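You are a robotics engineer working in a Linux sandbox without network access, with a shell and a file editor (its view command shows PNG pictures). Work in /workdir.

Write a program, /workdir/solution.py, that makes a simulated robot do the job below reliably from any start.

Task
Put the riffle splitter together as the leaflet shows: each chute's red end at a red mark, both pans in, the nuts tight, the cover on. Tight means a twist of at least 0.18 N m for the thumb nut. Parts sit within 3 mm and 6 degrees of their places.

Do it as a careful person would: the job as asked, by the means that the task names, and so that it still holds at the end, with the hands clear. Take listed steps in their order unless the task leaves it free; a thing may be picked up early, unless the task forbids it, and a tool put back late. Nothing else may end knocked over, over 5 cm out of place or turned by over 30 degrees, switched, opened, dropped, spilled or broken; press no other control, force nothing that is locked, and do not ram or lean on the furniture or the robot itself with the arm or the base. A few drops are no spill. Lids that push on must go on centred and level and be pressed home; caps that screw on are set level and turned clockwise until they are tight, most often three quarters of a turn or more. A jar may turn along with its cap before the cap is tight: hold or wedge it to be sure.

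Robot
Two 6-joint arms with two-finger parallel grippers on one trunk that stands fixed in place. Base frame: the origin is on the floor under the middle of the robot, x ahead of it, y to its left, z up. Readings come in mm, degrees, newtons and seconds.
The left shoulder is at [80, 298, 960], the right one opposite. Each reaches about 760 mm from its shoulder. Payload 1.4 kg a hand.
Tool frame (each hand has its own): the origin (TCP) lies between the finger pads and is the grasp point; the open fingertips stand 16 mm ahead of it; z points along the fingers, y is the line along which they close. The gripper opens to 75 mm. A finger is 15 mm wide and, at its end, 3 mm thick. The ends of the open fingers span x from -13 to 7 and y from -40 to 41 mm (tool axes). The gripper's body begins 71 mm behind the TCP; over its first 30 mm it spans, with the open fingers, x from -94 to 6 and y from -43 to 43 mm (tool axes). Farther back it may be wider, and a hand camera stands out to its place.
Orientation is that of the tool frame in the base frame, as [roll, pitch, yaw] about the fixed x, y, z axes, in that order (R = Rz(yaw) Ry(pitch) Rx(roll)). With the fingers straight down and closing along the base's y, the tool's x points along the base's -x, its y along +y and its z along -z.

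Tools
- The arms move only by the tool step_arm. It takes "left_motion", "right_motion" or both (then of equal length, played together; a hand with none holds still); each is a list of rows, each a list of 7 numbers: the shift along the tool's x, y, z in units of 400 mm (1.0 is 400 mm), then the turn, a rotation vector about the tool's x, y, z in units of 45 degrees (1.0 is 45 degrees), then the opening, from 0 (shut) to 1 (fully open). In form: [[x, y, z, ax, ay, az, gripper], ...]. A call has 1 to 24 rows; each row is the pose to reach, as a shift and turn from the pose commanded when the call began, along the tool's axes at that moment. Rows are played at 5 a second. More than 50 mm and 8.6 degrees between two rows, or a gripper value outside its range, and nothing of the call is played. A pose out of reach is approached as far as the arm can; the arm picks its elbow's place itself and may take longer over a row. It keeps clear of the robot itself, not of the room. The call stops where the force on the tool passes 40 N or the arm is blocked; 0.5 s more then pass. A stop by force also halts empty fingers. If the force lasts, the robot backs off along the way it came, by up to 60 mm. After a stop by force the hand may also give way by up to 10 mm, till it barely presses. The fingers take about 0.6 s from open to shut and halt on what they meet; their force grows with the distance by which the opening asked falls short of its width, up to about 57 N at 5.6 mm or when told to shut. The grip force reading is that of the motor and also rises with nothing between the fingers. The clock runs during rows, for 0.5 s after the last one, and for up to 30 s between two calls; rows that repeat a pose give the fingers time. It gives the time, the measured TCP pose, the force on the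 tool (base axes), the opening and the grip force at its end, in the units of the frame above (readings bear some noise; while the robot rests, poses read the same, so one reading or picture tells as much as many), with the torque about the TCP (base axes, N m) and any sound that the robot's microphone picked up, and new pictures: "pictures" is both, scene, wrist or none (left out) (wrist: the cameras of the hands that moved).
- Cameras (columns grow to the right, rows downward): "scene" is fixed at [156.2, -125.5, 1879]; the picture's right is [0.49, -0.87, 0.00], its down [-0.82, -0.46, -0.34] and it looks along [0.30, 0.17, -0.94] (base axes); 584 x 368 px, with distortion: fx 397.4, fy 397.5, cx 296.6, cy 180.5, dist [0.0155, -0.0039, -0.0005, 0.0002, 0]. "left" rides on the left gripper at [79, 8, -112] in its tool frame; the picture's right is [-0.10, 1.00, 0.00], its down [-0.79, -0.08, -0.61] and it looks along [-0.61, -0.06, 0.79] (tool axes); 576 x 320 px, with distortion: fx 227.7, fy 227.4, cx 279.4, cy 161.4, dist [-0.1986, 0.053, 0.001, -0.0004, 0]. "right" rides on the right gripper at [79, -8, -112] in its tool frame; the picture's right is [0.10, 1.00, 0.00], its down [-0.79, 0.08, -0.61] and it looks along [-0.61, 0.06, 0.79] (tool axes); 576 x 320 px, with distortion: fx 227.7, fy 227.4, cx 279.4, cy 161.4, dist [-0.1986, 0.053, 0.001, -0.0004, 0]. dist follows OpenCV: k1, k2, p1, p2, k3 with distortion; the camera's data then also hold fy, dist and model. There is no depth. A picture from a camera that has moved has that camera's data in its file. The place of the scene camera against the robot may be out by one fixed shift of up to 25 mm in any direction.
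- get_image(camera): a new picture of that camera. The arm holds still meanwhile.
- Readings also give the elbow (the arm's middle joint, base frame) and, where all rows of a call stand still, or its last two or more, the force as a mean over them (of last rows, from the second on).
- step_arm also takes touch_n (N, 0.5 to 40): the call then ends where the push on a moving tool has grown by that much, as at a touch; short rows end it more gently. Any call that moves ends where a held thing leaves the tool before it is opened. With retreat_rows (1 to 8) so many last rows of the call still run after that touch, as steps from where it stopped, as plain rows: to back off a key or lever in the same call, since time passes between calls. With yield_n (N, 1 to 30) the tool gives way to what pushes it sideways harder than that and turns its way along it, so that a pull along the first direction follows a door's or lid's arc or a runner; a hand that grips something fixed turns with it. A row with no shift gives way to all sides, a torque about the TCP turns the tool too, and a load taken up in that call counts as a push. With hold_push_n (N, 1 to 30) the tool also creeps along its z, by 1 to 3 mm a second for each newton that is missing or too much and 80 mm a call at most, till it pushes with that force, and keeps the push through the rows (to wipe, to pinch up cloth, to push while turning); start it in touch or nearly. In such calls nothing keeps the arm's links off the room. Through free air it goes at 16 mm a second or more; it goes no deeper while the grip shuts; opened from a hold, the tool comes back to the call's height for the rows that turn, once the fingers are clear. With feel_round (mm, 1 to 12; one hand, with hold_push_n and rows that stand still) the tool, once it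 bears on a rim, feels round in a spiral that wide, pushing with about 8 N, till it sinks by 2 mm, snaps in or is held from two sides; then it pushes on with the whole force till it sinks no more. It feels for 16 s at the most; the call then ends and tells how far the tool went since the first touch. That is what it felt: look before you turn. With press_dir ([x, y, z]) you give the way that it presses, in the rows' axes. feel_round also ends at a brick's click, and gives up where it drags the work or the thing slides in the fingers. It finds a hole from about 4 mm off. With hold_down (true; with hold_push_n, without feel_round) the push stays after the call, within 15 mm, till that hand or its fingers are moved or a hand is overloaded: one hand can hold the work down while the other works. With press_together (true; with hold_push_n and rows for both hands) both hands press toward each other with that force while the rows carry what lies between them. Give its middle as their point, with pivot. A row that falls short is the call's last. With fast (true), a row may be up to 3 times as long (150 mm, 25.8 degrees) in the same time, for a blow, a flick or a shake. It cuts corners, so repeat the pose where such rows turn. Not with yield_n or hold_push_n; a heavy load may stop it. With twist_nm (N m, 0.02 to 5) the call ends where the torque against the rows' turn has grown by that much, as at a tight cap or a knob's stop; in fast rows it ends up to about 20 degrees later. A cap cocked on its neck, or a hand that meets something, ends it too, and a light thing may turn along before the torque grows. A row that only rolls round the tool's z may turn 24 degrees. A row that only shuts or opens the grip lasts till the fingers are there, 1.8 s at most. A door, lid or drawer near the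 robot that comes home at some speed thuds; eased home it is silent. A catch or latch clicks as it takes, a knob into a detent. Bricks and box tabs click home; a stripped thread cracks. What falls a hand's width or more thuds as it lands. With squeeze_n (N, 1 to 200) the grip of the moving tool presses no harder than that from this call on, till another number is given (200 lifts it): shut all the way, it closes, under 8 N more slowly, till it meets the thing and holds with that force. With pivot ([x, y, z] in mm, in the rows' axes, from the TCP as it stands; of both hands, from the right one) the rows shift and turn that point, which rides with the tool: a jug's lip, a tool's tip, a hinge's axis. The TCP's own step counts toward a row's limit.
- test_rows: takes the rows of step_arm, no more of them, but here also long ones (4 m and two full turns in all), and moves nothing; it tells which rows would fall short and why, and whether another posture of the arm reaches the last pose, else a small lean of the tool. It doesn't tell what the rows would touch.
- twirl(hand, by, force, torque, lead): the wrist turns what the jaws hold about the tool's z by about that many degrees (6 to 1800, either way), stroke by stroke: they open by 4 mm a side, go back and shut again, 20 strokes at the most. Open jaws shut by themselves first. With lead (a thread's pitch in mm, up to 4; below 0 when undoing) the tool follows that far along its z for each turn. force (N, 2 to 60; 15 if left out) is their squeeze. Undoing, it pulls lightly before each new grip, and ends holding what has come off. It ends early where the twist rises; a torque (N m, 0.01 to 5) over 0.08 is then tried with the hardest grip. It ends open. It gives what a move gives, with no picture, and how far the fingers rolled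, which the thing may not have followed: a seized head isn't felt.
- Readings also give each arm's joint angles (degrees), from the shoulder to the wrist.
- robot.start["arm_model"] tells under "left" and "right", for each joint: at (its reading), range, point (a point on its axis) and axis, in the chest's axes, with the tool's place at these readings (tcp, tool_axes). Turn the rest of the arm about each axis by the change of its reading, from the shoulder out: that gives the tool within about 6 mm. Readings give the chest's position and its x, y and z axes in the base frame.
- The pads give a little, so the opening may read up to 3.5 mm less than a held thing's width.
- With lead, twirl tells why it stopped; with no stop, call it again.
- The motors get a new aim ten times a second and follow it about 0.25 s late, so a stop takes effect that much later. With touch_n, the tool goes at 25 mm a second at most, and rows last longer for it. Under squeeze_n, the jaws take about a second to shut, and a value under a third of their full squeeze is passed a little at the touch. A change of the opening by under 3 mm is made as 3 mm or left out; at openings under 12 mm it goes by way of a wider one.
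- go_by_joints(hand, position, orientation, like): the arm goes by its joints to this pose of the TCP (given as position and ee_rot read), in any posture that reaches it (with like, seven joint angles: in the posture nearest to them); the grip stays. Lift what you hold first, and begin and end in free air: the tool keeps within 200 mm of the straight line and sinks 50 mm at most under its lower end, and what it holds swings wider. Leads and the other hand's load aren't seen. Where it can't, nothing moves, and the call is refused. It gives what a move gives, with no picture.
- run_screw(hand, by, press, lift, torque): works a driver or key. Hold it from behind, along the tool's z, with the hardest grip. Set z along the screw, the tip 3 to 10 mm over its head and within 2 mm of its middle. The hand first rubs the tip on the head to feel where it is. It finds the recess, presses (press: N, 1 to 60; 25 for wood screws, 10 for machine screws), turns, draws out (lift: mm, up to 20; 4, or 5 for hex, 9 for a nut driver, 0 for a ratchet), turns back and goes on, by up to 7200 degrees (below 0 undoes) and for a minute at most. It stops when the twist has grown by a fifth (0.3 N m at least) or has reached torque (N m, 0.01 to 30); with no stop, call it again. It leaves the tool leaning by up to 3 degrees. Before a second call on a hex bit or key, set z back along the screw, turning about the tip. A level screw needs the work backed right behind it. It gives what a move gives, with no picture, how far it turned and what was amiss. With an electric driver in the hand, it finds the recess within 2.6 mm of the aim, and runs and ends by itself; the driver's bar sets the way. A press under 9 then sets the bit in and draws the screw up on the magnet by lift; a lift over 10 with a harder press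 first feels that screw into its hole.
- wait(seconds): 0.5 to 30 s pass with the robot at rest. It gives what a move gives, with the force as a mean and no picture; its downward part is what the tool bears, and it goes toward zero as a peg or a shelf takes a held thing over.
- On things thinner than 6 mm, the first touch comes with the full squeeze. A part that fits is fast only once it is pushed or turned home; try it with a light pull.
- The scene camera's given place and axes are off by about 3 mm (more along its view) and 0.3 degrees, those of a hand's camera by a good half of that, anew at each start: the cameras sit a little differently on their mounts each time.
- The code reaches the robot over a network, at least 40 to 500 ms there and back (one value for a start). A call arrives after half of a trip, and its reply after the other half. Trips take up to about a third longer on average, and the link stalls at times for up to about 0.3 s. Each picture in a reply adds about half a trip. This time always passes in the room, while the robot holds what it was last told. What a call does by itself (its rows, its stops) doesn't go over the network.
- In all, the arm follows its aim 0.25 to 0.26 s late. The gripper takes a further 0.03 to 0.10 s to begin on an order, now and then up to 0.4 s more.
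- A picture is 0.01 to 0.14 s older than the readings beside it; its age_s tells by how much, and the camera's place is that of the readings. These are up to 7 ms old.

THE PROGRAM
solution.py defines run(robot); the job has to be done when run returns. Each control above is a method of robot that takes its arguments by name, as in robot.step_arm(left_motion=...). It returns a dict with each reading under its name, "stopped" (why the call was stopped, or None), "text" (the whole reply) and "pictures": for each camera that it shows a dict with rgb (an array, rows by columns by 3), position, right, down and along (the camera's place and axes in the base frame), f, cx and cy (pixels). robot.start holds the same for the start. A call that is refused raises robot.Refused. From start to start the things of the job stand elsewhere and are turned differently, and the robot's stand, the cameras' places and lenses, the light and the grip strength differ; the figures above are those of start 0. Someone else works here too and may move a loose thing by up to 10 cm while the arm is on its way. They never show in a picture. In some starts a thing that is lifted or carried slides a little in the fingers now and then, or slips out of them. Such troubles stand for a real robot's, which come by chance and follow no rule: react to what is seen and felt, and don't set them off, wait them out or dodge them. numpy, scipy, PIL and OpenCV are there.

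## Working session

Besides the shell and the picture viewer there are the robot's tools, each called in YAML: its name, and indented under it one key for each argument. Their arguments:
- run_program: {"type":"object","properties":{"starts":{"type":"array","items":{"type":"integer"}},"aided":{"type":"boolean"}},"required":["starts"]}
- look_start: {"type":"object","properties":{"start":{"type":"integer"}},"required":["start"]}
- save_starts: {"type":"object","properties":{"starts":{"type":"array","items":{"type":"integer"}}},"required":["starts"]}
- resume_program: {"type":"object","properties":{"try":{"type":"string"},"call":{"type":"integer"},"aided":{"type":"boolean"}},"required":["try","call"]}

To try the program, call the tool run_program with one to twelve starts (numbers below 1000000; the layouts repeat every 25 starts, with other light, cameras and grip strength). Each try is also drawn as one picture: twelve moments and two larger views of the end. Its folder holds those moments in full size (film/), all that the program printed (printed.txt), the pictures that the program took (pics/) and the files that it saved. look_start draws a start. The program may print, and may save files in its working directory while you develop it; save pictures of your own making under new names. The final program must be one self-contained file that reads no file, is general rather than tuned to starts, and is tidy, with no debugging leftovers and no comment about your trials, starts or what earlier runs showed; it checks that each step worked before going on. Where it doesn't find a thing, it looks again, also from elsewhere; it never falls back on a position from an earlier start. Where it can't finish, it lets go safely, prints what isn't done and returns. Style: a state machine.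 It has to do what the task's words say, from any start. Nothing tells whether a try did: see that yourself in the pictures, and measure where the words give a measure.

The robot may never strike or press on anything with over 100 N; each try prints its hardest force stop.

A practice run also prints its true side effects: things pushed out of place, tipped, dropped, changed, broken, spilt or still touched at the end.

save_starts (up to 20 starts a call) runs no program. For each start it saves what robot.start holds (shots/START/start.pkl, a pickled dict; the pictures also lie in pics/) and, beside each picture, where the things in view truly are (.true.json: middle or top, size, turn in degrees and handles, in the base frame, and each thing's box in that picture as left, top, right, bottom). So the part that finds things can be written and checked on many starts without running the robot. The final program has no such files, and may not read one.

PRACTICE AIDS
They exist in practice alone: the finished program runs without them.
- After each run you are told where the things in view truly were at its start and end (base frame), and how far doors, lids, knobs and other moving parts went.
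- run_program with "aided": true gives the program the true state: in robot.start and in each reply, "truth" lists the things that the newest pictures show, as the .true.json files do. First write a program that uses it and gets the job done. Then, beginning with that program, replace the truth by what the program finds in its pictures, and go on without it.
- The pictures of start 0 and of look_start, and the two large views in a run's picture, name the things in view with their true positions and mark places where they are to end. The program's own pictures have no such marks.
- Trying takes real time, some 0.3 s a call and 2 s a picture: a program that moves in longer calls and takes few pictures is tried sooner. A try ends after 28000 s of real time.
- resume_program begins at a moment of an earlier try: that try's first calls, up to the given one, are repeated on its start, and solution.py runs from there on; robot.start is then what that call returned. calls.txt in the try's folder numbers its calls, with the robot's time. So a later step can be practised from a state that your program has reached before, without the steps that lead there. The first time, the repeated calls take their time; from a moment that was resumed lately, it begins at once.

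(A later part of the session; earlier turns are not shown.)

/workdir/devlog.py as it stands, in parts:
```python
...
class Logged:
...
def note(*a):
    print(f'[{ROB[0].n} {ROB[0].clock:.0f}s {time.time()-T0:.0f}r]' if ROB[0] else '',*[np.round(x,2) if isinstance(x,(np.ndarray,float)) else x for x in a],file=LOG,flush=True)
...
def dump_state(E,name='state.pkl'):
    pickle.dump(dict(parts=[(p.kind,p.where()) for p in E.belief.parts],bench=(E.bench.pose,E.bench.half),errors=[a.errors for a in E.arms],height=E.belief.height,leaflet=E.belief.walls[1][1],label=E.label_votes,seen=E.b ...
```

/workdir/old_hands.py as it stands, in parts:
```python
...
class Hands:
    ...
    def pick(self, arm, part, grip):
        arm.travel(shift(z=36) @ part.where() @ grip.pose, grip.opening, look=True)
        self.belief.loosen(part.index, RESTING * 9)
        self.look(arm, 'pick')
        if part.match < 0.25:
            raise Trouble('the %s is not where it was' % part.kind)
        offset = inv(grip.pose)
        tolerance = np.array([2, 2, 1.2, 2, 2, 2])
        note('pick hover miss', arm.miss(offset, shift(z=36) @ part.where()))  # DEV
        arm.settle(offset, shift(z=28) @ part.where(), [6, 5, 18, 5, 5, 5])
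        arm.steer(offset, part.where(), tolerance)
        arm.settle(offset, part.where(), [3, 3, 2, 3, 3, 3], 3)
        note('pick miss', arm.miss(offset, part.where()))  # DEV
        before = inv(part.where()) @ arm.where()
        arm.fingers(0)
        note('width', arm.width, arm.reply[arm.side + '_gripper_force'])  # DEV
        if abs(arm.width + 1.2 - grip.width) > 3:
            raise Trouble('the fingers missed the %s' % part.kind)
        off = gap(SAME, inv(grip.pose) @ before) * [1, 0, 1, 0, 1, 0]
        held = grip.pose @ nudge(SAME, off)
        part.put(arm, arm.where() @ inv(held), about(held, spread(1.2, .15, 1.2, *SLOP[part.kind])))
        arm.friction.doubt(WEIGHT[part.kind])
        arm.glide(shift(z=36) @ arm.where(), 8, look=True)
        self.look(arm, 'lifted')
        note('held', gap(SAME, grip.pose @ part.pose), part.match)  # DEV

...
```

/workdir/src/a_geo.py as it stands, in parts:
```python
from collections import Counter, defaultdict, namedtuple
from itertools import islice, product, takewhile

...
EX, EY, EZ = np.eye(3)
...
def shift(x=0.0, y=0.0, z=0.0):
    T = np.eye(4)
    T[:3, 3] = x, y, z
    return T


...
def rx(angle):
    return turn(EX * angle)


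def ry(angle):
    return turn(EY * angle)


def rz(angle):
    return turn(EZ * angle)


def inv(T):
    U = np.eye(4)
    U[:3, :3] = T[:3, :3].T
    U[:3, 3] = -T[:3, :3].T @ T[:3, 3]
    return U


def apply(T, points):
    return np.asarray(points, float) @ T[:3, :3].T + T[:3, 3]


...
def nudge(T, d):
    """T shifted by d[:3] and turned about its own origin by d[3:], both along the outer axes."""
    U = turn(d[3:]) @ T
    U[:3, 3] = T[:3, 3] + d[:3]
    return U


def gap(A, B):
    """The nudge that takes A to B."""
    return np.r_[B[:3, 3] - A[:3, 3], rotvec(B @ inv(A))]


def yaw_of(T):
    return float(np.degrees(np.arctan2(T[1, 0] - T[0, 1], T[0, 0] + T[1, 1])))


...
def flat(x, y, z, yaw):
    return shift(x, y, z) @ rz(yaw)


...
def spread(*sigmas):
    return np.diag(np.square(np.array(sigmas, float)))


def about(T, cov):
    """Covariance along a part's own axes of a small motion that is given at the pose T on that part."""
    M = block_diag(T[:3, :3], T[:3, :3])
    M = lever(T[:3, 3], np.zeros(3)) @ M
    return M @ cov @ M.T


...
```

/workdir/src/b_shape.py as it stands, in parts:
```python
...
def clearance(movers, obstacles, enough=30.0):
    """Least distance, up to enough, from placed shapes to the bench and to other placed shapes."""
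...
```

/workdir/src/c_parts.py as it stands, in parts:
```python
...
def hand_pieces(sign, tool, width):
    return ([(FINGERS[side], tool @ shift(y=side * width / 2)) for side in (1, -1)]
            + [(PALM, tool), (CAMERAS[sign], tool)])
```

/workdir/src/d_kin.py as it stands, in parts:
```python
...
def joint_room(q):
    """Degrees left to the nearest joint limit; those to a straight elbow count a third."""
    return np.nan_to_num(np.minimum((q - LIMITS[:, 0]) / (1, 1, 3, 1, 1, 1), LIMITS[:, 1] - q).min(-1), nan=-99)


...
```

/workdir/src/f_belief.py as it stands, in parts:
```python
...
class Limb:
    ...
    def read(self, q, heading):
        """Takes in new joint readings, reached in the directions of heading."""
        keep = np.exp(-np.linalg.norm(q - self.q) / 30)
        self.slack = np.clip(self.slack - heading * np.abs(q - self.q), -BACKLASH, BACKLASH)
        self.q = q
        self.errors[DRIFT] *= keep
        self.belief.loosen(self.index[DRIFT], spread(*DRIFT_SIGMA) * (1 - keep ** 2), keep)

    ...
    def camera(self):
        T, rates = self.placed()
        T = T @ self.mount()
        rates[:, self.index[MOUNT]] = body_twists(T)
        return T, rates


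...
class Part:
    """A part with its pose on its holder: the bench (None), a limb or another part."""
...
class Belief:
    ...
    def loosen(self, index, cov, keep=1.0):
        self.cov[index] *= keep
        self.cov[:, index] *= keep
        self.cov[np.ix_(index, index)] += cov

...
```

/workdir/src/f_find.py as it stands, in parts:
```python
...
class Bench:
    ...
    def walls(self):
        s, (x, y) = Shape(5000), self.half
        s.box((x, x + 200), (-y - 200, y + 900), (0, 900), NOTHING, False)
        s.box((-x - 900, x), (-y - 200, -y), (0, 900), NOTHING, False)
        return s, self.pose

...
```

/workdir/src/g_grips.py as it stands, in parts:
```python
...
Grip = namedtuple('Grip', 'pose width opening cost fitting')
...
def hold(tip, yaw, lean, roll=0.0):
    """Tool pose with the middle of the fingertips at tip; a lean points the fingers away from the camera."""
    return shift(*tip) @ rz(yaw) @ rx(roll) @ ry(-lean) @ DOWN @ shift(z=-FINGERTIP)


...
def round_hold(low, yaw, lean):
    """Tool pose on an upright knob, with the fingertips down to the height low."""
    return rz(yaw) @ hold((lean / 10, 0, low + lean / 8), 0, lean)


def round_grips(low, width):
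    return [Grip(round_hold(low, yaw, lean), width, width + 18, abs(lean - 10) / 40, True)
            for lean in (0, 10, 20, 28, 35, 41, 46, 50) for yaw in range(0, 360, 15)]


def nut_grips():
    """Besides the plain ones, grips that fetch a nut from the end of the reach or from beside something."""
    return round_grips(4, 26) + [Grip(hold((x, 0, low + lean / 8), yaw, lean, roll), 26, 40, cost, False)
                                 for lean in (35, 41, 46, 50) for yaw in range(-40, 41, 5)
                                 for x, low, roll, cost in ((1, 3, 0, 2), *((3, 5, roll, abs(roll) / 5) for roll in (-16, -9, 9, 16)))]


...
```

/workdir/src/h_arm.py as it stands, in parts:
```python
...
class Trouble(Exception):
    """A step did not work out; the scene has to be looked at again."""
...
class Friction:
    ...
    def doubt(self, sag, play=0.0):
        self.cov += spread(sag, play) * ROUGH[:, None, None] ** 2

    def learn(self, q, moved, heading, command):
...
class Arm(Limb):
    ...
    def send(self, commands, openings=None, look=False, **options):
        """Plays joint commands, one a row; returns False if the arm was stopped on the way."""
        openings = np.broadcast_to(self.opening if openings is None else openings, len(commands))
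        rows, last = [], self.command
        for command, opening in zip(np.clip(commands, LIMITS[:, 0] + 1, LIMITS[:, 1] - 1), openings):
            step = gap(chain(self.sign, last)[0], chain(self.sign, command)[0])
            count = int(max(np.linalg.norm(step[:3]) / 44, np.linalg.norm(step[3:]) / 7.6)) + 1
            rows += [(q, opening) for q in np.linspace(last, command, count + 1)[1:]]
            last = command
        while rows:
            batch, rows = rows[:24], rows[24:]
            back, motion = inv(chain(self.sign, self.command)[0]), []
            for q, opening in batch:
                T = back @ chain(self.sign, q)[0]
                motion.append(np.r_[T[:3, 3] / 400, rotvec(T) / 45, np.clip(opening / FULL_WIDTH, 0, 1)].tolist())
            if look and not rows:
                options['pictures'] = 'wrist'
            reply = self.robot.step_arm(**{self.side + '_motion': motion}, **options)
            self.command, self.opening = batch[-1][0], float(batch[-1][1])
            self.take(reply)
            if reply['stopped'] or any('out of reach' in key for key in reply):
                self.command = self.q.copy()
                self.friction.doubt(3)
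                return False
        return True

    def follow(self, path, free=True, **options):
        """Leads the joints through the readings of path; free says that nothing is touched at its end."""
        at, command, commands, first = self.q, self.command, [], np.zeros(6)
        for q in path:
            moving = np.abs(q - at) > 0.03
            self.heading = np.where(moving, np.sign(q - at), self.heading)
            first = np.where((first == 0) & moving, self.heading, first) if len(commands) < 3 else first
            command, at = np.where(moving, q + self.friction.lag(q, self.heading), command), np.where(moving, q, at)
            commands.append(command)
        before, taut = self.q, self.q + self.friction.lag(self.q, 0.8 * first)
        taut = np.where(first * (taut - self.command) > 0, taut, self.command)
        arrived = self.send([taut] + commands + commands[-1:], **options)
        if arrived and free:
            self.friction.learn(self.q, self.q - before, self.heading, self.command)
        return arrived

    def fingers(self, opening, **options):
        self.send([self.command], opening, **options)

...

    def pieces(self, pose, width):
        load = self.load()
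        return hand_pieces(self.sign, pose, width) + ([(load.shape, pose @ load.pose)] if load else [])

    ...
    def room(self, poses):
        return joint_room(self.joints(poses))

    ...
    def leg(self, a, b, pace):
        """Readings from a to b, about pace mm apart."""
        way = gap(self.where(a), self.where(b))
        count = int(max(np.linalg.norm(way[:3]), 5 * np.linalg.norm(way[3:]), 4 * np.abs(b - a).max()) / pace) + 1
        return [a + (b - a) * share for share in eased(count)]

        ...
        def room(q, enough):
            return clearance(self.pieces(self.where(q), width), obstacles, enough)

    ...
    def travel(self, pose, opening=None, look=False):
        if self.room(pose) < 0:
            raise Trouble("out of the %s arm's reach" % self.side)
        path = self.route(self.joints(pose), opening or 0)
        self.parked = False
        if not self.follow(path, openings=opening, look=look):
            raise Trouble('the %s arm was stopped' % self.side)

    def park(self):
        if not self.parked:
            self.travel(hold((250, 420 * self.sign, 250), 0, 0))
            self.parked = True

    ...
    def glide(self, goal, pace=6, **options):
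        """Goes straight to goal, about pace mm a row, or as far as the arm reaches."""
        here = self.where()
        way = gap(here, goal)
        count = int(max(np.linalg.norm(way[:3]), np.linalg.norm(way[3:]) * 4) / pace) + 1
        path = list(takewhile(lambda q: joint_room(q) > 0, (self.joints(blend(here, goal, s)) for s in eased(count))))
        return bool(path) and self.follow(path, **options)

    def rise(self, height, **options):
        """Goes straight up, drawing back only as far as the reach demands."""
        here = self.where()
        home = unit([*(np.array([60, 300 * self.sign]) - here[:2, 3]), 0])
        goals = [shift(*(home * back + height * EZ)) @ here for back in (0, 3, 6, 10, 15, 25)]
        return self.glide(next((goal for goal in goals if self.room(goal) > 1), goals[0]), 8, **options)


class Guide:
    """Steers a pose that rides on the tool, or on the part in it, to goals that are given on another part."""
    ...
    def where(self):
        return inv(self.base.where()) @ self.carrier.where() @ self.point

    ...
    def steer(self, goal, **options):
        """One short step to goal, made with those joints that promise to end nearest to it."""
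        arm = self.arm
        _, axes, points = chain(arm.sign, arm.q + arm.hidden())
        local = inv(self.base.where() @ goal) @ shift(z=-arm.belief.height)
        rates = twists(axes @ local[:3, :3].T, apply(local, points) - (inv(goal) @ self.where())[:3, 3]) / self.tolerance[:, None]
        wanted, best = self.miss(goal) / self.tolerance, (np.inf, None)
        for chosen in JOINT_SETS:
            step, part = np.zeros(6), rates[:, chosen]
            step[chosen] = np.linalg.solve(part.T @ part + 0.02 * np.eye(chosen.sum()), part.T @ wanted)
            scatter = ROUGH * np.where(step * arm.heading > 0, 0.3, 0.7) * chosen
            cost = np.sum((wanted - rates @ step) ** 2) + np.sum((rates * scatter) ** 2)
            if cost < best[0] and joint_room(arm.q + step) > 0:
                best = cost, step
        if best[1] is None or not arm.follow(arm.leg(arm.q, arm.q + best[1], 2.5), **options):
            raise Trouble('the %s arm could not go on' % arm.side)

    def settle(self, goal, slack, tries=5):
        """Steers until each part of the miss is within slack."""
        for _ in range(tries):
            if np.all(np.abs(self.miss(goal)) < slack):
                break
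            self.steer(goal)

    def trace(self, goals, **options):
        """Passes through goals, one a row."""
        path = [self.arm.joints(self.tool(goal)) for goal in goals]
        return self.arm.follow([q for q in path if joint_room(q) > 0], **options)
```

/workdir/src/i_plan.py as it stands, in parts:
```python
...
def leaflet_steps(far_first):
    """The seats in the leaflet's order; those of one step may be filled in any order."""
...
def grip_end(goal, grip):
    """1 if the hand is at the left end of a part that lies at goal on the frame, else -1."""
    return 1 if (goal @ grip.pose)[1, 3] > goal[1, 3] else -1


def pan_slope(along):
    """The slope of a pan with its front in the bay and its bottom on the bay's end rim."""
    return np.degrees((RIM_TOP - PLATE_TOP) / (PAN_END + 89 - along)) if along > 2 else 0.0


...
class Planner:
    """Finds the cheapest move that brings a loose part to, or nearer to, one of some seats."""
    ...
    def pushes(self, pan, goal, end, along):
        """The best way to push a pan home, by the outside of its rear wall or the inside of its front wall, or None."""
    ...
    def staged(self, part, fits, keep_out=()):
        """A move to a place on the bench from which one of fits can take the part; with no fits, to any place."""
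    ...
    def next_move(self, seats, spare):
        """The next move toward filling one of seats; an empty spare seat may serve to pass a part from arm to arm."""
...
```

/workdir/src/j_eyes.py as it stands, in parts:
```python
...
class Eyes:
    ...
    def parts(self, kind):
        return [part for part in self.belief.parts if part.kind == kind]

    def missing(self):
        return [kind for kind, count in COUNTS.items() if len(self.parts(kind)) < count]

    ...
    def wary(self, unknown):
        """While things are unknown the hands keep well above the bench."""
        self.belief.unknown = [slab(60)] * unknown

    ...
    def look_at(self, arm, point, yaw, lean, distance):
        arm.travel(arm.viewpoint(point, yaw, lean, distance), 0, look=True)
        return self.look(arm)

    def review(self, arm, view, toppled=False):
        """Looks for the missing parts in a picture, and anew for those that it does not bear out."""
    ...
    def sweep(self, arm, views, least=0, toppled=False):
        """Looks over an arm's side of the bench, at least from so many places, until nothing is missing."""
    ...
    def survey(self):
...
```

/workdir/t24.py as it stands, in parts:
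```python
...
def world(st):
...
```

```bash
cd /workdir && cat > t32.py <<'E'
exec(open('/workdir/t24.py').read().split("def gname")[0])
E=world(10); arm=E.arms[1]; n=max(E.parts('nut'),key=lambda p:p.pose[0,3]); o=[]
print(inv(E.belief.walls[1][1])@n.pose)
for lean,yaw,roll,x in product((35,41,44,47,50,54),range(-40,41,5),range(-30,31,5),(1,)):
    T=n.pose@hold((x,0,5+lean/8+abs(roll)/5),yaw,lean,roll); r=min(arm.room(T),arm.room(shift(z=36)@T)+1)
    if r>1:
        pc=hand_pieces(-1,T,38); c=[round(float(clearance([p],E.belief.walls,30)),1) for p in pc]
        o.append((min(c[0]+2,c[1]+2,c[2],c[3]),lean,yaw,roll,round(float(r),1),c))
for k in sorted(o)[::-1][:12]: print(k)
E
python t32.py; python - <<'E'
import cv2,glob
f=sorted(glob.glob('/workdir/runs/016_start10/pics/*right.png'))
o=[cv2.resize(cv2.imread(x)[::-1,::-1],None,fx=1.1,fy=1.1) for x in (f[5],f[-1])]
import numpy as np
cv2.imwrite('/workdir/tmp/a.png',np.hstack(o))
E
```

```text
[[   1.      0.     -0.     71.86]
 [  -0.      1.     -0.   -244.66]
 [   0.      0.      1.     -0.05]
 [   0.      0.      0.      1.  ]]
(6.4, 47, 10, 10, 2.0, [10.7, 4.4, 7.7, 11.8])
(5.6, 47, 5, 15, 3.1, [9.5, 3.6, 8.4, 10.4])
(4.9, 47, 5, 20, 2.0, [12.8, 2.9, 11.2, 9.1])
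(4.9, 47, 0, 20, 4.7, [9.8, 2.9, 7.3, 9.1])
(4.8, 47, -5, 20, 6.5, [6.6, 2.9, 4.8, 9.1])
(4.3, 47, 0, 25, 4.2, [12.7, 2.3, 11.1, 7.8])
(4.3, 47, -5, 25, 6.5, [10.6, 2.3, 6.3, 7.8])
(4.2, 47, 0, 15, 5.1, [6.2, 3.6, 4.2, 10.4])
(4.1, 44, -5, 25, 3.2, [11.7, 2.1, 7.7, 14.9])
(4.0, 50, 15, 10, 3.6, [11.6, 4.5, 9.3, 4.0])
(4.0, 50, 10, 10, 5.7, [10.7, 4.5, 7.7, 4.0])
(4.0, 50, 5, 10, 7.1, [5.6, 4.5, 4.0, 4.0])
```

View /workdir/tmp/a.png

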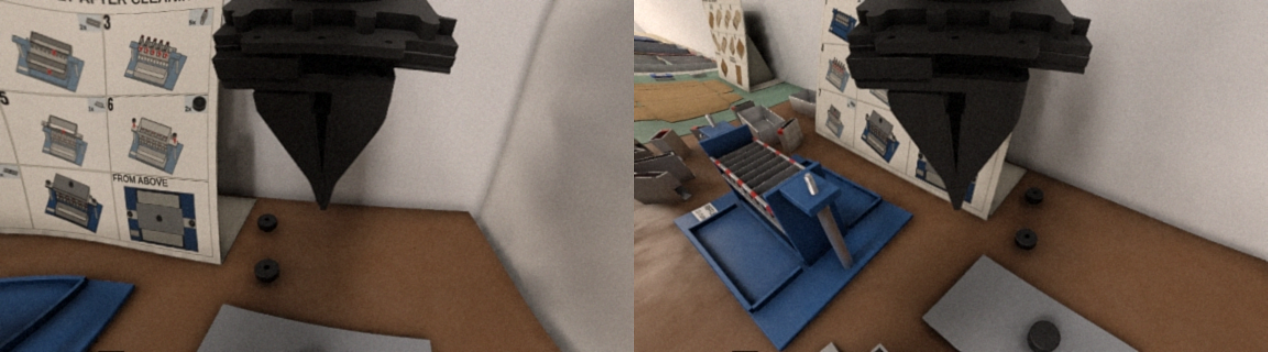

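```bash
cd /workdir && python - <<'E'
s=open('src/g_grips.py').read()
a=s.index("    return round_grips(4, 26) + ["); b=s.index("\n\nGRIPS = ")
s=s[:a]+'''    return round_grips(4, 26) + [Grip(hold((1, 0, 3.5 + lean / 8 + abs(roll) / 4), yaw, lean, roll), 26, 38, 2 + abs(roll) / 8, False)
                                 for lean in (36, 42, 46, 48, 50) for yaw in range(-30, 31, 5) for roll in (-20, -10, 0, 10, 20)]
'''+s[b:]
open('src/g_grips.py','w').write(s)

s=open('src/h_arm.py').read()
s=s.replace('''        """Plays joint commands, one a row; returns False if the arm was stopped on the way."""''','''        """Plays joint commands, one a row."""''')
s=s.replace('''                self.friction.doubt(3)
                return False
        return True
''','''                self.friction.doubt(3)
                raise Trouble('the %s arm stopped: %s' % (self.side, reply['stopped'] or 'out of reach'))
''')
s=s.replace('''        arrived = self.send([taut] + commands + commands[-1:], **options)
        if arrived and free:
            self.friction.learn(self.q, self.q - before, self.heading, self.command)
        return arrived
''','''        self.send([taut] + commands + commands[-1:], **options)
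        if free:
            self.friction.learn(self.q, self.q - before, self.heading, self.command)
''')
s=s.replace('''        if not self.follow(path, openings=opening, look=look):
            raise Trouble('the %s arm was stopped' % self.side)
''','''        self.follow(path, openings=opening, look=look)
''')
s=s.replace("        return bool(path) and self.follow(path, **options)\n","        self.follow(path or [self.q], **options)\n")
s=s.replace("        return self.glide(next((goal","        self.glide(next((goal")
s=s.replace('''        if best[1] is None or not arm.follow(arm.leg(arm.q, arm.q + best[1], 2.5), **options):
            raise Trouble('the %s arm could not go on' % arm.side)
''','''        arm.follow(arm.leg(arm.q, arm.q + best[1], 2.5), **options)
''').replace("(np.inf, None)\n        for chosen","(np.inf, np.zeros(6))\n        for chosen")
s=s.replace("        return self.arm.follow([q for q in path if joint_room(q) > 0], **options)","        self.arm.follow([q for q in path if joint_room(q) > 0] or [self.arm.q], **options)")
s=s.replace('''    def pieces(self, pose, width):''','''    def gripping(self):
        """Whether the shut fingers are as far apart as the grip is wide."""
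        return max(0.9, self.grip.width - 4.5) < self.width < self.grip.width + 2.5

    def pieces(self, pose, width):''')
open('src/h_arm.py','w').write(s)
E
cat > src/k_hands.py <<'E'


# ---------------------------------------------------------------- handling the parts

SLOP = dict(chute=(.3, 1.5, .3), pan=(2, 1.5, 1), hopper=(3, 1.5, 1), nut=(.5, 3, .5), cover=(1, 2, 1.5))   # degrees in the fingers
WEIGHT = dict(chute=1, pan=3, hopper=4, nut=0.5, cover=3)             # how much a load changes the joints' lag
TRIALS = ((0, 0), (0, 0), (1, 0), (-1, 0), (0, 1), (0, -1))           # offsets with which to try for a hole


class Hands(Eyes):
    """Takes parts, sets them down and fits them, watching each through the hand's camera."""

    def confirm(self, arm, part):
        """Makes sure that a part is still where it was seen."""
        self.belief.loosen(part.index, RESTING * 9)
        self.review(arm, self.look(arm))
        if part not in self.belief.parts:
            raise Trouble('the %s is not where it was' % part.kind)

    def look_at_load(self, arm, watcher=None, slide=1.0):
        """Looks at a held part, which may have slid between the pads."""
        load = arm.load()
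        if not arm.gripping():
            raise Trouble('the %s has slipped' % load.kind)
        self.belief.loosen(load.index, about(inv(load.pose), spread(slide, .05, slide, *SLOP[load.kind])))
        self.look(watcher or arm)
        note('  held', gap(SAME, arm.grip.pose @ load.pose).round(1), load.shown, load.match)  # DEV

    def take(self, part, arm, grip):
        guide = Guide(arm, arm, SAME, part, (2, 1.2, 1.5, 1.5, 2.5, 1.5))

        def above(height):
            return inv(part.where()) @ shift(z=height) @ part.where() @ grip.pose

        self.use(arm)
        arm.travel(guide.tool(above(HOVER)), grip.opening, look=True)
        self.confirm(arm, part)
        if np.abs(guide.miss(above(HOVER))[:3]).max() > 15:
            raise Trouble('the %s has been moved' % part.kind)
        guide.steer(above(20))
        guide.settle(above(20), (5, 3, 5, 4, 5, 4), 2)
        guide.steer(grip.pose, look=True)
        self.look(arm)
        guide.settle(grip.pose, (2.5, 2.5, 2.5, 2.5, 4, 2.5), 3)
        miss = guide.miss(grip.pose)
        arm.grip = grip
        arm.fingers(0)
        note('  take', miss.round(1), 'width', arm.width, part.shown, part.match)  # DEV
        if not arm.gripping():
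            arm.fingers(grip.opening)
            raise Trouble('the fingers missed the %s' % part.kind)
        tool = grip.pose @ nudge(SAME, -miss * (1, 0, 1, 0, 1, 0))
        part.put(arm, arm.where() @ inv(tool), about(tool, spread(1.2, .15, 1.2, *SLOP[part.kind])))
        part.seat = None
        arm.friction.doubt(WEIGHT[part.kind])
        arm.rise(HOVER, look=True)
        self.look_at_load(arm, slide=0.5)

    def let_go(self, arm, opening, holder, pose, doubt):
        """Opens the fingers and lifts them off; the part is expected at pose on its new holder."""
        part = arm.load()
        arm.fingers(opening)
        part.put(holder, holder.where() @ pose if holder else pose, doubt)
        arm.friction.doubt(WEIGHT[part.kind])
        arm.rise(HOVER, look=True)

    def set_down(self, move):
        arm = move.arm
        guide = Guide(arm, move.part, SAME, Part(self.belief, None, move.goal, None), (2, 2, 1, 1, 1, 2))
        arm.travel(guide.tool(shift(z=HOVER)), look=True)
        self.look_at_load(arm, slide=2)
        guide.steer(shift(z=9))
        guide.settle(shift(z=6), (4, 4, 4, 2.5, 2.5, 4), 2)
        guide.steer(shift(z=-2.5), free=False)
        note('  down', guide.miss(SAME).round(1))  # DEV
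        rest = move.part.where()
        self.let_go(arm, move.grip.opening, None, flat(*rest[:2, 3], 0, yaw_of(rest)), ON_BENCH)
        self.confirm(arm, move.part)

    def guide_load(self, move, point, tolerance):
        """A guide for that point of the load which is to end at point on the frame."""
        return Guide(move.arm, move.part, inv(move.goal) @ shift(*point), self.frame, tolerance)

    def bring(self, guide, goal):
        """Carries the load to goal over the frame, and looks at both."""
        guide.arm.travel(guide.tool(goal), look=True)
        self.look_at_load(guide.arm, slide=2)
        if self.frame.match < 0.3:
            raise Trouble('the frame is not where it was')

    def fit_chute(self, move):
        """Dips the chute's near corner into the slot, then levels it, and lets it drop the last bit."""
        guide = self.guide_load(move, (-CHUTE_END, move.goal[1, 3], SLOT_FLOOR), (1.3, .4, 1.8, 1, 2, .7))

        def at(x, y, z, pitch):
            return shift(x - CHUTE_END, move.goal[1, 3] + y, z) @ ry(-pitch)

        self.bring(guide, at(3, 0, 128, 10))
        guide.settle(at(3, 0, 119, 10), (6, 3, 16, 3, 4, 3))
        for y in (0, 0, .7, -.7, 1.3, -1.3):
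            guide.steer(at(3, y, 98, 10))
            guide.settle(at(3, y, 97, 10), (2.2, .6, 3.5, 1.5, 3, 1), 3)
            guide.steer(at(3, y, 82, 10), free=False)
            note('  dip', guide.miss(at(3, y, 82, 10)).round(1))  # DEV
            if guide.where()[2, 3] < RAIL_TOP - 3:
                guide.steer(at(-3, y, 82, 8), free=False)
                guide.steer(at(-2, y, 76, 0), free=False)
                note('  level', guide.miss(at(-2, y, 76, 0)).round(1))  # DEV
                if apply(guide.where(), 2 * CHUTE_END * EX)[2] < RAIL_TOP - 5.5:
                    return self.let_go(move.arm, move.grip.width + 9, self.frame, move.goal, spread(1, 1, 3, 2, 2, 1))
            move.arm.glide(guide.tool(at(3, 0, 102, 10)), look=True)
            self.look_at_load(move.arm)
        raise Trouble('the chute does not go into its slot')

    def fit_pan(self, move):
        """Sets the pan's front end into the bay first, then lowers the end that is held."""
        end, side = grip_end(move.goal, move.grip), np.sign(move.goal[0, 3])
        front = move.goal[:3, 3] - end * PAN_END * EY
        guide, back = self.guide_load(move, front, (.7, 1, 1.5, .8, 1.5, .6)), max(move.along, 9)

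        def at(x, y, z, slope):
            return shift(*front) @ shift(side * x, end * y, z) @ rx(end * slope)

        self.bring(guide, at(10, back, 30, 8))
        for x in (1, 0, 2.5, -1):
            guide.steer(at(x + 1, back, 16, 8), look=True)
            self.look_at_load(move.arm, slide=0.3)
            guide.settle(at(x, back, 13, 8), (1.3, 3, 3.5, 2, 2.5, 1), 4)
            guide.steer(at(x, back, -2, 8), free=False, look=True)
            self.look_at_load(move.arm, slide=0.3)
            note('  front', guide.miss(at(0, back, 0, 8)).round(1))  # DEV
            if guide.miss(at(0, back, 0, 8))[2] > -4.5:
                break
        else:
            raise Trouble('the pan does not go into its bay')
        rest = at(0, move.along, 0, pan_slope(move.along))
        if not move.along:
            guide.steer(at(0, 0, -1, 4.5), free=False, look=True)
            self.look_at_load(move.arm, slide=0.3)
            guide.settle(at(0, 0, -0.5, 4), (1.5, 1.5, 4, 1.5, 4, .8), 3)
        guide.steer(shift(z=-1.5) @ rest, free=False)
        note('  rest', guide.miss(rest).round(1))  # DEV
        sideways = (guide.where()[:3, 3] - rest[:3, 3]) * (1, 1, 0)
        self.let_go(move.arm, move.grip.width + RELEASE, self.frame, shift(*sideways) @ rest @ inv(guide.point),
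                    spread(2, 2, 2, 1.5, 2, 1))

    def push_pan(self, pan, goal, end, push):
        """Pushes a pan along its bay with the fingertips until it drops in."""
        arm = push.arm
        guide = Guide(arm, arm, push.tip, self.frame, (.8, .8, 1.5, 3, 3, 3))

        def at(back, up=0):
            return push.place @ shift(0, end * back, up)

        self.use(arm)
        arm.travel(guide.tool(at(end * pan.pose[1, 3] + 12, HOVER)), PUSH_OPENING, look=True)
        self.look(arm)
        guide.steer(at(end * pan.pose[1, 3] + 12, 15))
        guide.settle(at(end * pan.pose[1, 3] + 8), (2, 5, 3, 5, 5, 5), 3)
        for along in (40, 10, 0, -1.5, -3, -5):
            if along < end * pan.pose[1, 3] - 1.5:
                arm.glide(guide.tool(at(along)), 3, free=False, look=True)
                reached = min(end * (guide.where()[1, 3] - push.place[1, 3]), end * pan.pose[1, 3])
                front = goal[:3, 3] - end * PAN_END * EY
                pose = shift(*front) @ shift(y=end * max(reached, -2)) @ rx(end * pan_slope(reached)) @ shift(*-front) @ goal
                pan.put(self.frame, self.frame.where() @ pose, spread(2, 2.5, 1.5, 1, 1, 1.2))
                self.look(arm)
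                note('  pushed', along, round(reached, 1), gap(goal, pan.pose).round(1), pan.shown, pan.match)  # DEV
        arm.glide(guide.tool(at(14, 4)))
        arm.rise(HOVER, look=True)

    def fit_hopper(self, move):
        """Threads the near ear onto its stud, then swings the far ear onto the other while the free hand watches."""
        arm, end = move.arm, grip_end(move.goal, move.grip)
        watcher = next(other for other in self.arms if other is not arm)
        near, far = (self.guide_load(move, (0, k * STUD_Y, SHELF_TOP), tolerance)
                     for k, tolerance in ((end, (.45, .45, 1.5, .6, .8, .6)), (-end, (.4, 1.5, 1.5, .6, .8, .25))))

        def at(z, slope, x=0, y=0, yaw=0):
            return shift(x, end * STUD_Y + y, z) @ rz(yaw) @ rx(-end * slope)

        def beyond(slope):
            return at(121, slope) @ shift(y=-2 * end * STUD_Y)

        self.bring(near, at(150, 3.5))
        self.look_at(watcher, apply(self.frame.where(), (0, -end * STUD_Y, STUD_TOP)), 40 * end, 24, 70)
        for x, y in TRIALS:
            near.steer(at(138, 3.5, x, y), look=True)
            self.look_at_load(arm, slide=0.3)
            near.settle(at(135, 3.5, x, y), (.7, .7, 2.5, 1, 1.5, 1.5))
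            near.steer(at(121, 3.5, x, y), free=False, look=True)
            self.look_at_load(arm, slide=0.3)
            note('  near ear', near.miss(at(121, 3.5)).round(1))  # DEV
            if near.where()[2, 3] < STUD_TOP - 3:
                break
        else:
            raise Trouble('the hopper does not go onto the near stud')
        for swing in (0, 1, 2, 0, 2, 3.5):
            for _ in range(0 if swing else 5):
                self.look_at_load(arm, watcher, 0.1)
                note('  far ear', far.miss(beyond(3.2)).round(1))  # DEV
                if np.all(np.abs(far.miss(beyond(3.2))) < (.8, 9, 3, 9, 2, 9)):
                    break
                far.steer(beyond(3.2), free=False)
            far.steer(beyond(-1), free=False)
            if swing:
                near.trace([at(121, -1.2, yaw=swing * np.sin(t)) for t in np.linspace(0, 2 * np.pi, int(8 + 8 * swing))], free=False)
            self.look_at_load(arm, watcher, 0.1)
            note('  far in', swing, far.miss(beyond(0)).round(1))  # DEV
            if far.where()[2, 3] < STUD_TOP - 4:
                break
        else:
            raise Trouble('the hopper does not go onto the far stud')
        near.steer(at(SHELF_TOP - 2, 0), free=False)
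        self.let_go(arm, move.grip.width + RELEASE, self.frame, move.goal, spread(1, 1, 3, 1, 2, .5))
        self.look(watcher)

    def fit_nut(self, move):
        """Lowers the nut over its stud until it rests on the thread."""
        guide = self.guide_load(move, move.goal[:3, 3], (.45, .45, 1.5, 1.5, 1.5, 4))

        def at(z, x=0, y=0):
            return shift(x, move.goal[1, 3] + y, z)

        self.bring(guide, at(160))
        for x, y in TRIALS:
            guide.steer(at(139, x, y), look=True)
            self.look_at_load(move.arm, slide=0.3)
            guide.settle(at(135, x, y), (.7, .7, 2.5, 2, 2, 8))
            for _ in range(2):
                guide.steer(at(120, x, y), free=False, look=True)
                self.look_at_load(move.arm, slide=0.3)
                note('  on stud', guide.miss(at(NUT_LOOSE)).round(1))  # DEV
                if guide.where()[2, 3] < STUD_TOP - 4:
                    return self.let_go(move.arm, move.grip.width + RELEASE, self.frame, move.goal, spread(.5, .5, 3, 1, 1, .1))
        raise Trouble('the nut does not go onto its stud')

    def fit_cover(self, move):
        guide = self.guide_load(move, move.goal[:3, 3], (.5, .5, 1.5, .5, .8, .4))
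        self.bring(guide, shift(z=COVER_SEAT + HOVER))
        for x, y in TRIALS:
            guide.steer(shift(x, y, COVER_SEAT + 17), look=True)
            self.look_at_load(move.arm, slide=0.3)
            guide.settle(shift(x, y, COVER_SEAT + 12), (.8, .8, 2.5, 1, 1.5, .5))
            guide.steer(shift(x, y, COVER_SEAT - 5), free=False, look=True)
            self.look_at_load(move.arm, slide=0.3)
            note('  cover', guide.miss(shift(z=COVER_SEAT)).round(1))  # DEV
            if guide.where()[2, 3] < COVER_SEAT + 3:
                break
        self.let_go(move.arm, move.grip.width + RELEASE, self.frame, move.goal, spread(2, 2, 3, 1, 2, 1))
E
cat > src/l_nuts.py <<'E'


# ---------------------------------------------------------------- tightening a nut

NUT_OPENING = 38.0
LIGHT, FIRM, HARDEST, UNLIMITED = 18, 45, 60, 200       # squeezes in N; a light grip slips on a nut that is down
TIGHT = 0.3                                             # N m beyond the joints' friction; the task asks for 0.18


class Wrench:
    """Turns a nut down clockwise, stroke by stroke, and proves it tight."""

    def __init__(self, eyes, nut):
        self.eyes, self.nut, self.stud = eyes, nut, shift(y=np.sign(nut.pose[1, 3]) * STUD_Y)
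        self.arm, self.lean, self.yaws = max((self.stroke(arm, lean) for arm in eyes.arms for lean in (10, 18, 25, 32, 40, 47)),
                                             key=lambda way: min(len(way[2]), 11) - way[1] / 100)
        if len(self.yaws) < 4:
            raise Trouble('there is no room to turn the nut')
        self.guide = Guide(self.arm, self.arm, SAME, eyes.frame, (1.5, 1.5, 1.5, 2, 2, 3))
        note('strokes', self.arm.side, self.lean, self.yaws[0], self.yaws[-1])  # DEV

    def hand(self, z, yaw, lean=None):
        return self.stud @ shift(z=z) @ round_hold(5, yaw, lean or self.lean)

    def stroke(self, arm, lean):
        """The longest run of turns that this arm can make round the nut at this lean."""
        obstacles, best, run = self.eyes.belief.walls + [(part.shape, part.where()) for part in self.eyes.belief.parts
                                                         if part is not self.nut], [], []
        for yaw in range(130, -131, -10):
            pose = self.eyes.frame.where() @ self.hand(NUT_SEAT - 0.6, yaw, lean)
            free = (arm.room(pose) > 5 and arm.room(shift(z=HOVER) @ pose) > 3
                    and clearance(hand_pieces(arm.sign, pose, NUT_OPENING), obstacles, 4) > 3)
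            run = run + [yaw] if free else []
            best = max(best, run, key=len)
        return arm, lean, best

    def height(self):
        """Looks how far down the nut is."""
        self.eyes.belief.loosen(self.nut.index, spread(.1, .1, .8, .1, .1, 0))
        self.eyes.look(self.arm)
        if self.nut.match < 0.2:
            raise Trouble('the nut is not on its stud')
        return self.nut.pose[2, 3]

    def twist(self, z, yaws, squeeze, look=False):
        """One stroke and the way back; gives the twist felt at its end. With no squeeze the fingers stay open."""
        arm = self.arm
        self.guide.settle(self.hand(z, yaws[0]), (2.2, 2.2, 2.2, 3, 3, 6), 3)
        if squeeze:
            arm.fingers(0, squeeze_n=squeeze)
            if not 21 < arm.width < 28:
                raise Trouble('the fingers missed the nut')
        self.guide.trace([self.hand(z - 1.5, yaw) for yaw in yaws[1:]], free=False)
        moment = arm.reply[arm.side + '_moment'][2]
        note('  twist', squeeze, round(z, 1), moment, arm.width, self.guide.miss(self.hand(z, yaws[-1])).round(1))  # DEV
        if squeeze:
            arm.fingers(NUT_OPENING, squeeze_n=UNLIMITED)
        self.guide.trace([self.hand(z, yaw) for yaw in yaws[-2::-1]], look=look)
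        return moment

    def tighten(self):
        arm, z, middle = self.arm, self.nut.pose[2, 3], self.yaws[len(self.yaws) // 2]
        self.eyes.use(arm)
        arm.travel(self.guide.tool(self.hand(z + 25, self.yaws[0])), NUT_OPENING, look=True)
        z, moments, squeeze = self.height(), [], FIRM
        self.guide.settle(self.hand(z + 12, self.yaws[0]), (4, 4, 4, 4, 4, 8), 2)
        for count in range(int(12 * 360 / (self.yaws[0] - self.yaws[-1]))):
            look = count % 3 == 2 or z < NUT_SEAT + 1
            moments.append(self.twist(z, self.yaws, LIGHT, look))
            z = self.height() if look else z - (self.yaws[0] - self.yaws[-1]) / 360
            if z < NUT_SEAT + 0.3 or z < NUT_SEAT + 1.5 and moments[-1] > np.median(moments) + 0.07:
                self.guide.trace([self.hand(z, yaw) for yaw in self.yaws if yaw > middle])
                short = np.linspace(middle + 10, middle - 10, 6)
                idle = self.twist(z, short, 0)
                gained = self.twist(z, short, squeeze) - idle
                if gained > TIGHT:
                    arm.rise(HOVER, look=True)
                    return
                squeeze = HARDEST if gained > 0.15 else squeeze
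                self.guide.trace([self.hand(z, yaw) for yaw in self.yaws[::-1] if yaw > middle])
        raise Trouble('the nut does not get tight')
E
cat > src/m_job.py <<'E'


# ---------------------------------------------------------------- the job as a state machine

State = Enum('State', 'SURVEY SEARCH CHOOSE TAKE SET_DOWN FIT PUSH CHECK TIGHTEN INSPECT RECOVER FINISH')
MOST_TROUBLES = 30


class Job(Hands):
    """Each state is a method that does one step and returns the next state."""

    def __init__(self, robot):
        super().__init__(robot)
        self.steps, self.move, self.lost = leaflet_steps(True), None, None
        self.tight, self.failures, self.troubles = set(), Counter(), []

    def run(self):
        state = State.SURVEY
        while state:
            note('==', state.name)  # DEV
            dump_job(self, state)  # DEV
            try:
                state = getattr(self, 'do_' + state.name.lower())()
            except (Trouble, self.robot.Refused) as trouble:
                note('TROUBLE', trouble)  # DEV
                self.troubles.append(str(trouble))
                state = State.RECOVER if len(self.troubles) < MOST_TROUBLES else State.FINISH

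    # -- the state of the work

    def occupant(self, seat):
        return next((part for part in self.belief.parts if part.seat is seat), None)

    def open_seats(self):
        """The empty seats of the first step that is not complete."""
        return next(filter(None, ([seat for seat in step if not self.occupant(seat)] for step in self.steps)), [])

    def slack_nuts(self):
        return [nut for nut in self.parts('nut') if nut.seat and nut not in self.tight]

    def offset(self, part):
        """How far a part lies from its seat, along the frame's axes."""
        return min((gap(pose, part.pose) for pose in part.seat.poses), key=lambda way: abs(way[5]))

    def seated(self, part):
        offset = np.abs(self.offset(part))
        note('  seat', part.seat.name, self.offset(part).round(1), part.shown, part.match)  # DEV
        if part.kind == 'nut':
            return part.match > 0.25 and offset[:2].max() < 3 and part.pose[2, 3] < NUT_LOOSE + 3
        return part.match > 0.25 and np.all(offset < (3, 3, 2.5, 4, 5, 4))

    def planner(self):
        return Planner(self.arms, self.frame, self.bench, self.failures)

    # -- the states

    def do_survey(self):
        self.survey()
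        self.steps = leaflet_steps(self.label_votes > 0)
        return State.SEARCH if self.missing() else State.CHOOSE

    def do_search(self):
        """Looks for missing parts: where one was lost, and then all over the bench."""
        self.wary(True)
        if self.lost:
            (arm, place), self.lost = self.lost, None
            self.use(arm)
            for yaw, lean in ((0, 8), (-40, 16), (40, 16)):
                if self.missing():
                    self.review(arm, self.look_at(arm, place * (1, 1, 0), yaw, lean, 130), toppled=True)
        for arm in sorted(self.arms, key=lambda arm: (arm.sign > 0) != bool({'chute', 'pan'} & set(self.missing()))):
            self.sweep(arm, SIDE_VIEWS[::-1], toppled=True)
        self.wary(False)
        note('missing', self.missing())  # DEV
        return State.CHOOSE

    def do_choose(self):
        seats, self.move = self.open_seats(), None
        if self.slack_nuts() and not any(arm.load() for arm in self.arms):
            return State.TIGHTEN
        if not seats:
            return State.INSPECT
        spare = self.steps[1] if seats[0] in self.steps[0] else []
        self.move = move = self.planner().next_move(seats, spare)
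        if not move:
            self.troubles.append('no way to fill the seat of the %s' % seats[0].name)
            self.failures['plans'] += 1
            return State.SEARCH if self.failures['plans'] < 3 else State.FINISH
        note('MOVE', move.part.kind, move.part.where()[:3, 3].round(), move.arm.side, 'to', move.seat.name if move.seat else move.goal[:2, 3].round(), 'cost', round(move.cost, 1), 'lean', round(np.degrees(np.arcsin(-move.grip.pose[2, 0]))), 'along', move.along)  # DEV
        return State.TAKE if not move.arm.load() else State.FIT if move.seat else State.SET_DOWN

    def do_take(self):
        self.take(self.move.part, self.move.arm, self.move.grip)
        return State.FIT if self.move.seat else State.SET_DOWN

    def do_set_down(self):
        self.set_down(self.move)
        return State.CHOOSE

    def do_fit(self):
        move = self.move
        getattr(self, 'fit_' + move.part.kind)(move)
        move.part.seat = move.seat
        return State.CHECK

    def do_check(self):
        """Looks whether the part has come to rest in its seat; a pan that is only short of it is pushed."""
        move = self.move
        self.look(next(arm for arm in self.arms if arm.picture) if any(arm.picture for arm in self.arms) else move.arm)
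        if self.seated(move.part):
            return State.CHOOSE
        offset = self.offset(move.part)
        self.failures[move.part] += not move.along
        if move.part.kind == 'pan' and move.part.match > 0.25 and abs(offset[1]) > 2 and self.failures['push', move.part] < 3:
            return State.PUSH
        move.part.seat = None
        raise Trouble('the %s is not in its seat' % move.seat.name)

    def do_push(self):
        pan, goal = self.move.part, self.move.goal
        self.failures['push', pan] += 1
        end = int(np.sign(pan.pose[1, 3]))
        push = self.planner().pushes(pan, goal, end, abs(pan.pose[1, 3]))
        if not push:
            pan.seat = None
            raise Trouble('there is no room to push the pan')
        note('push', push.arm.side, push.cost, push.place[:3, 3])  # DEV
        self.push_pan(pan, goal, end, push)
        return State.CHECK

    def do_tighten(self):
        nut = self.slack_nuts()[0]
        Wrench(self, nut).tighten()
        self.tight.add(nut)
        return State.CHOOSE

    def do_inspect(self):
        return State.FINISH

    def do_recover(self):
        """Gets the hands clear after a trouble, and notes what has been dropped and what has failed."""
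        move, self.move = self.move, None
        if move:
            self.failures[move.part] += 1
            self.failures[move.part, move.arm, id(move.grip)] += 2
            self.failures[move.seat and move.seat.name] += 1
        for arm in self.arms:
            load = arm.load()
            if load and not arm.gripping():
                self.lost = arm, load.where()[:3, 3]
                self.belief.parts.remove(load)
            if not arm.load() and arm.opening < 1 < arm.width:
                arm.fingers(arm.width + RELEASE, squeeze_n=UNLIMITED)
            if not arm.parked and clearance(arm.pieces(arm.where(), arm.width), arm.obstacles(), 12) < 12:
                arm.rise(HOVER)
        if not all(arm.fixed for arm in self.arms) or not self.belief.walls:
            return State.SURVEY
        return State.SEARCH if self.missing() and not any(arm.load() for arm in self.arms) else State.CHOOSE

    def do_finish(self):
        """Puts down what is held, takes the hands clear and tells what is not done."""
        for arm in self.arms:
            with suppress(Trouble, self.robot.Refused):
                move = arm.load() and self.planner().staged(arm.load(), None)
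                if move:
                    self.set_down(move)
            with suppress(Trouble, self.robot.Refused):
                arm.park()
        undone = ['the %s is not in place' % seat.name for step in self.steps for seat in step if not self.occupant(seat)]
        undone += ['the %s is not tight' % nut.seat.name for nut in self.slack_nuts()]
        print('Not done: %s. Last trouble: %s.' % ('; '.join(undone), self.troubles[-1]) if undone else 'The splitter is assembled.')


def run(robot):
    Job(robot).run()
E
sed -i 's/^from itertools import islice/from contextlib import suppress\nfrom enum import Enum\nfrom itertools import islice/' src/a_geo.py
cat >> devlog.py <<'E'
def dump_job(J,state):
    """State at the start of each state, so that a try can be resumed there."""
    if state.name not in ('CHOOSE','TAKE','FIT','TIGHTEN','SEARCH','PUSH','RECOVER','INSPECT','SET_DOWN'): return
    os.makedirs('states',exist_ok=True)
    shared={id(s):('shape',k) for k,s in SHAPES.items()}; shared[id(J.robot)]=('robot',)
    class P(pickle.Pickler):
        def persistent_id(self,o): return shared.get(id(o))
        def reducer_override(self,o):
            if isinstance(o,type) and o.__name__ in OWN: return str,('@'+o.__name__,)
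            if type(o).__name__ in OWN and not isinstance(o,type):
                if isinstance(o,tuple): return list,(['@'+type(o).__name__,*o],)
                return dict,(),None,None,iter([('@',type(o).__name__),*[(k,v) for k,v in vars(o).items() if k not in('picture','reply')]])
            return NotImplemented
    try:
        tight=J.tight; J.tight=[J.belief.parts.index(n) for n in tight if n in J.belief.parts]; fails=J.failures; J.failures=Counter()
        with open(f'states/{ROB[0].n:04d}_{state.name}.pkl','wb') as f: P(f).dump(J)
    except Exception as e: note('dump failed',repr(e))
    J.tight=tight; J.failures=fails
OWN={'Job','Belief','Arm','Part','Bench','Friction','Shape','Seat','Move','Grip'}
def load_job(path,robot):
    class U(pickle.Unpickler):
        def persistent_load(self,p): return SHAPES[p[1]] if p[0]=='shape' else robot
    seen={}
    def fix(o):
        if id(o) in seen: return seen[id(o)][0]
        if isinstance(o,dict) and '@' in o:
            n=object.__new__(globals()[o['@']]); seen[id(o)]=n,o
            for k,v in o.items():
                if k!='@': setattr(n,k,fix(v))
            return n
        if isinstance(o,list) and o and isinstance(o[0],str) and o[0][0]=='@': n=globals()[o[0][1:]](*map(fix,o[1:]))
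        elif type(o) in (list,tuple): n=type(o)(map(fix,o))
        else: return o
        seen[id(o)]=n,o; return n
    J=fix(U(open(path,'rb')).load()); J.tight={J.belief.parts[i] for i in J.tight}
    for a in J.arms: a.picture=None
    return J
E
cat > solution.py <<'E'
exec(open('/workdir/dev.py').read()); exec(open('/workdir/devlog.py').read())
def run(robot):
    robot=ROB[0]=Logged(robot); J=Job(robot)
    try: J.run()
    except Exception:
        import traceback; note('CRASH',traceback.format_exc()); print('CRASH')
    dump_state(J)
E
echo 10 15 | K="pan hopper nut cover" xargs -P2 -n1 python t24.py | sort -n; python -m pyflakes --version 2>/dev/null | head -1
```

```text
10 16s pL:4.6p pL:2.9 hR:0.1 nR:1.1 kR>:1.2 nR>:14.6 nR:0.6 kR:0.3
15 8s pL:5.1p pL:0.6 hR:0.0 nR:1.2 nR>:15.4 nR:0.6 kR:0.2
```

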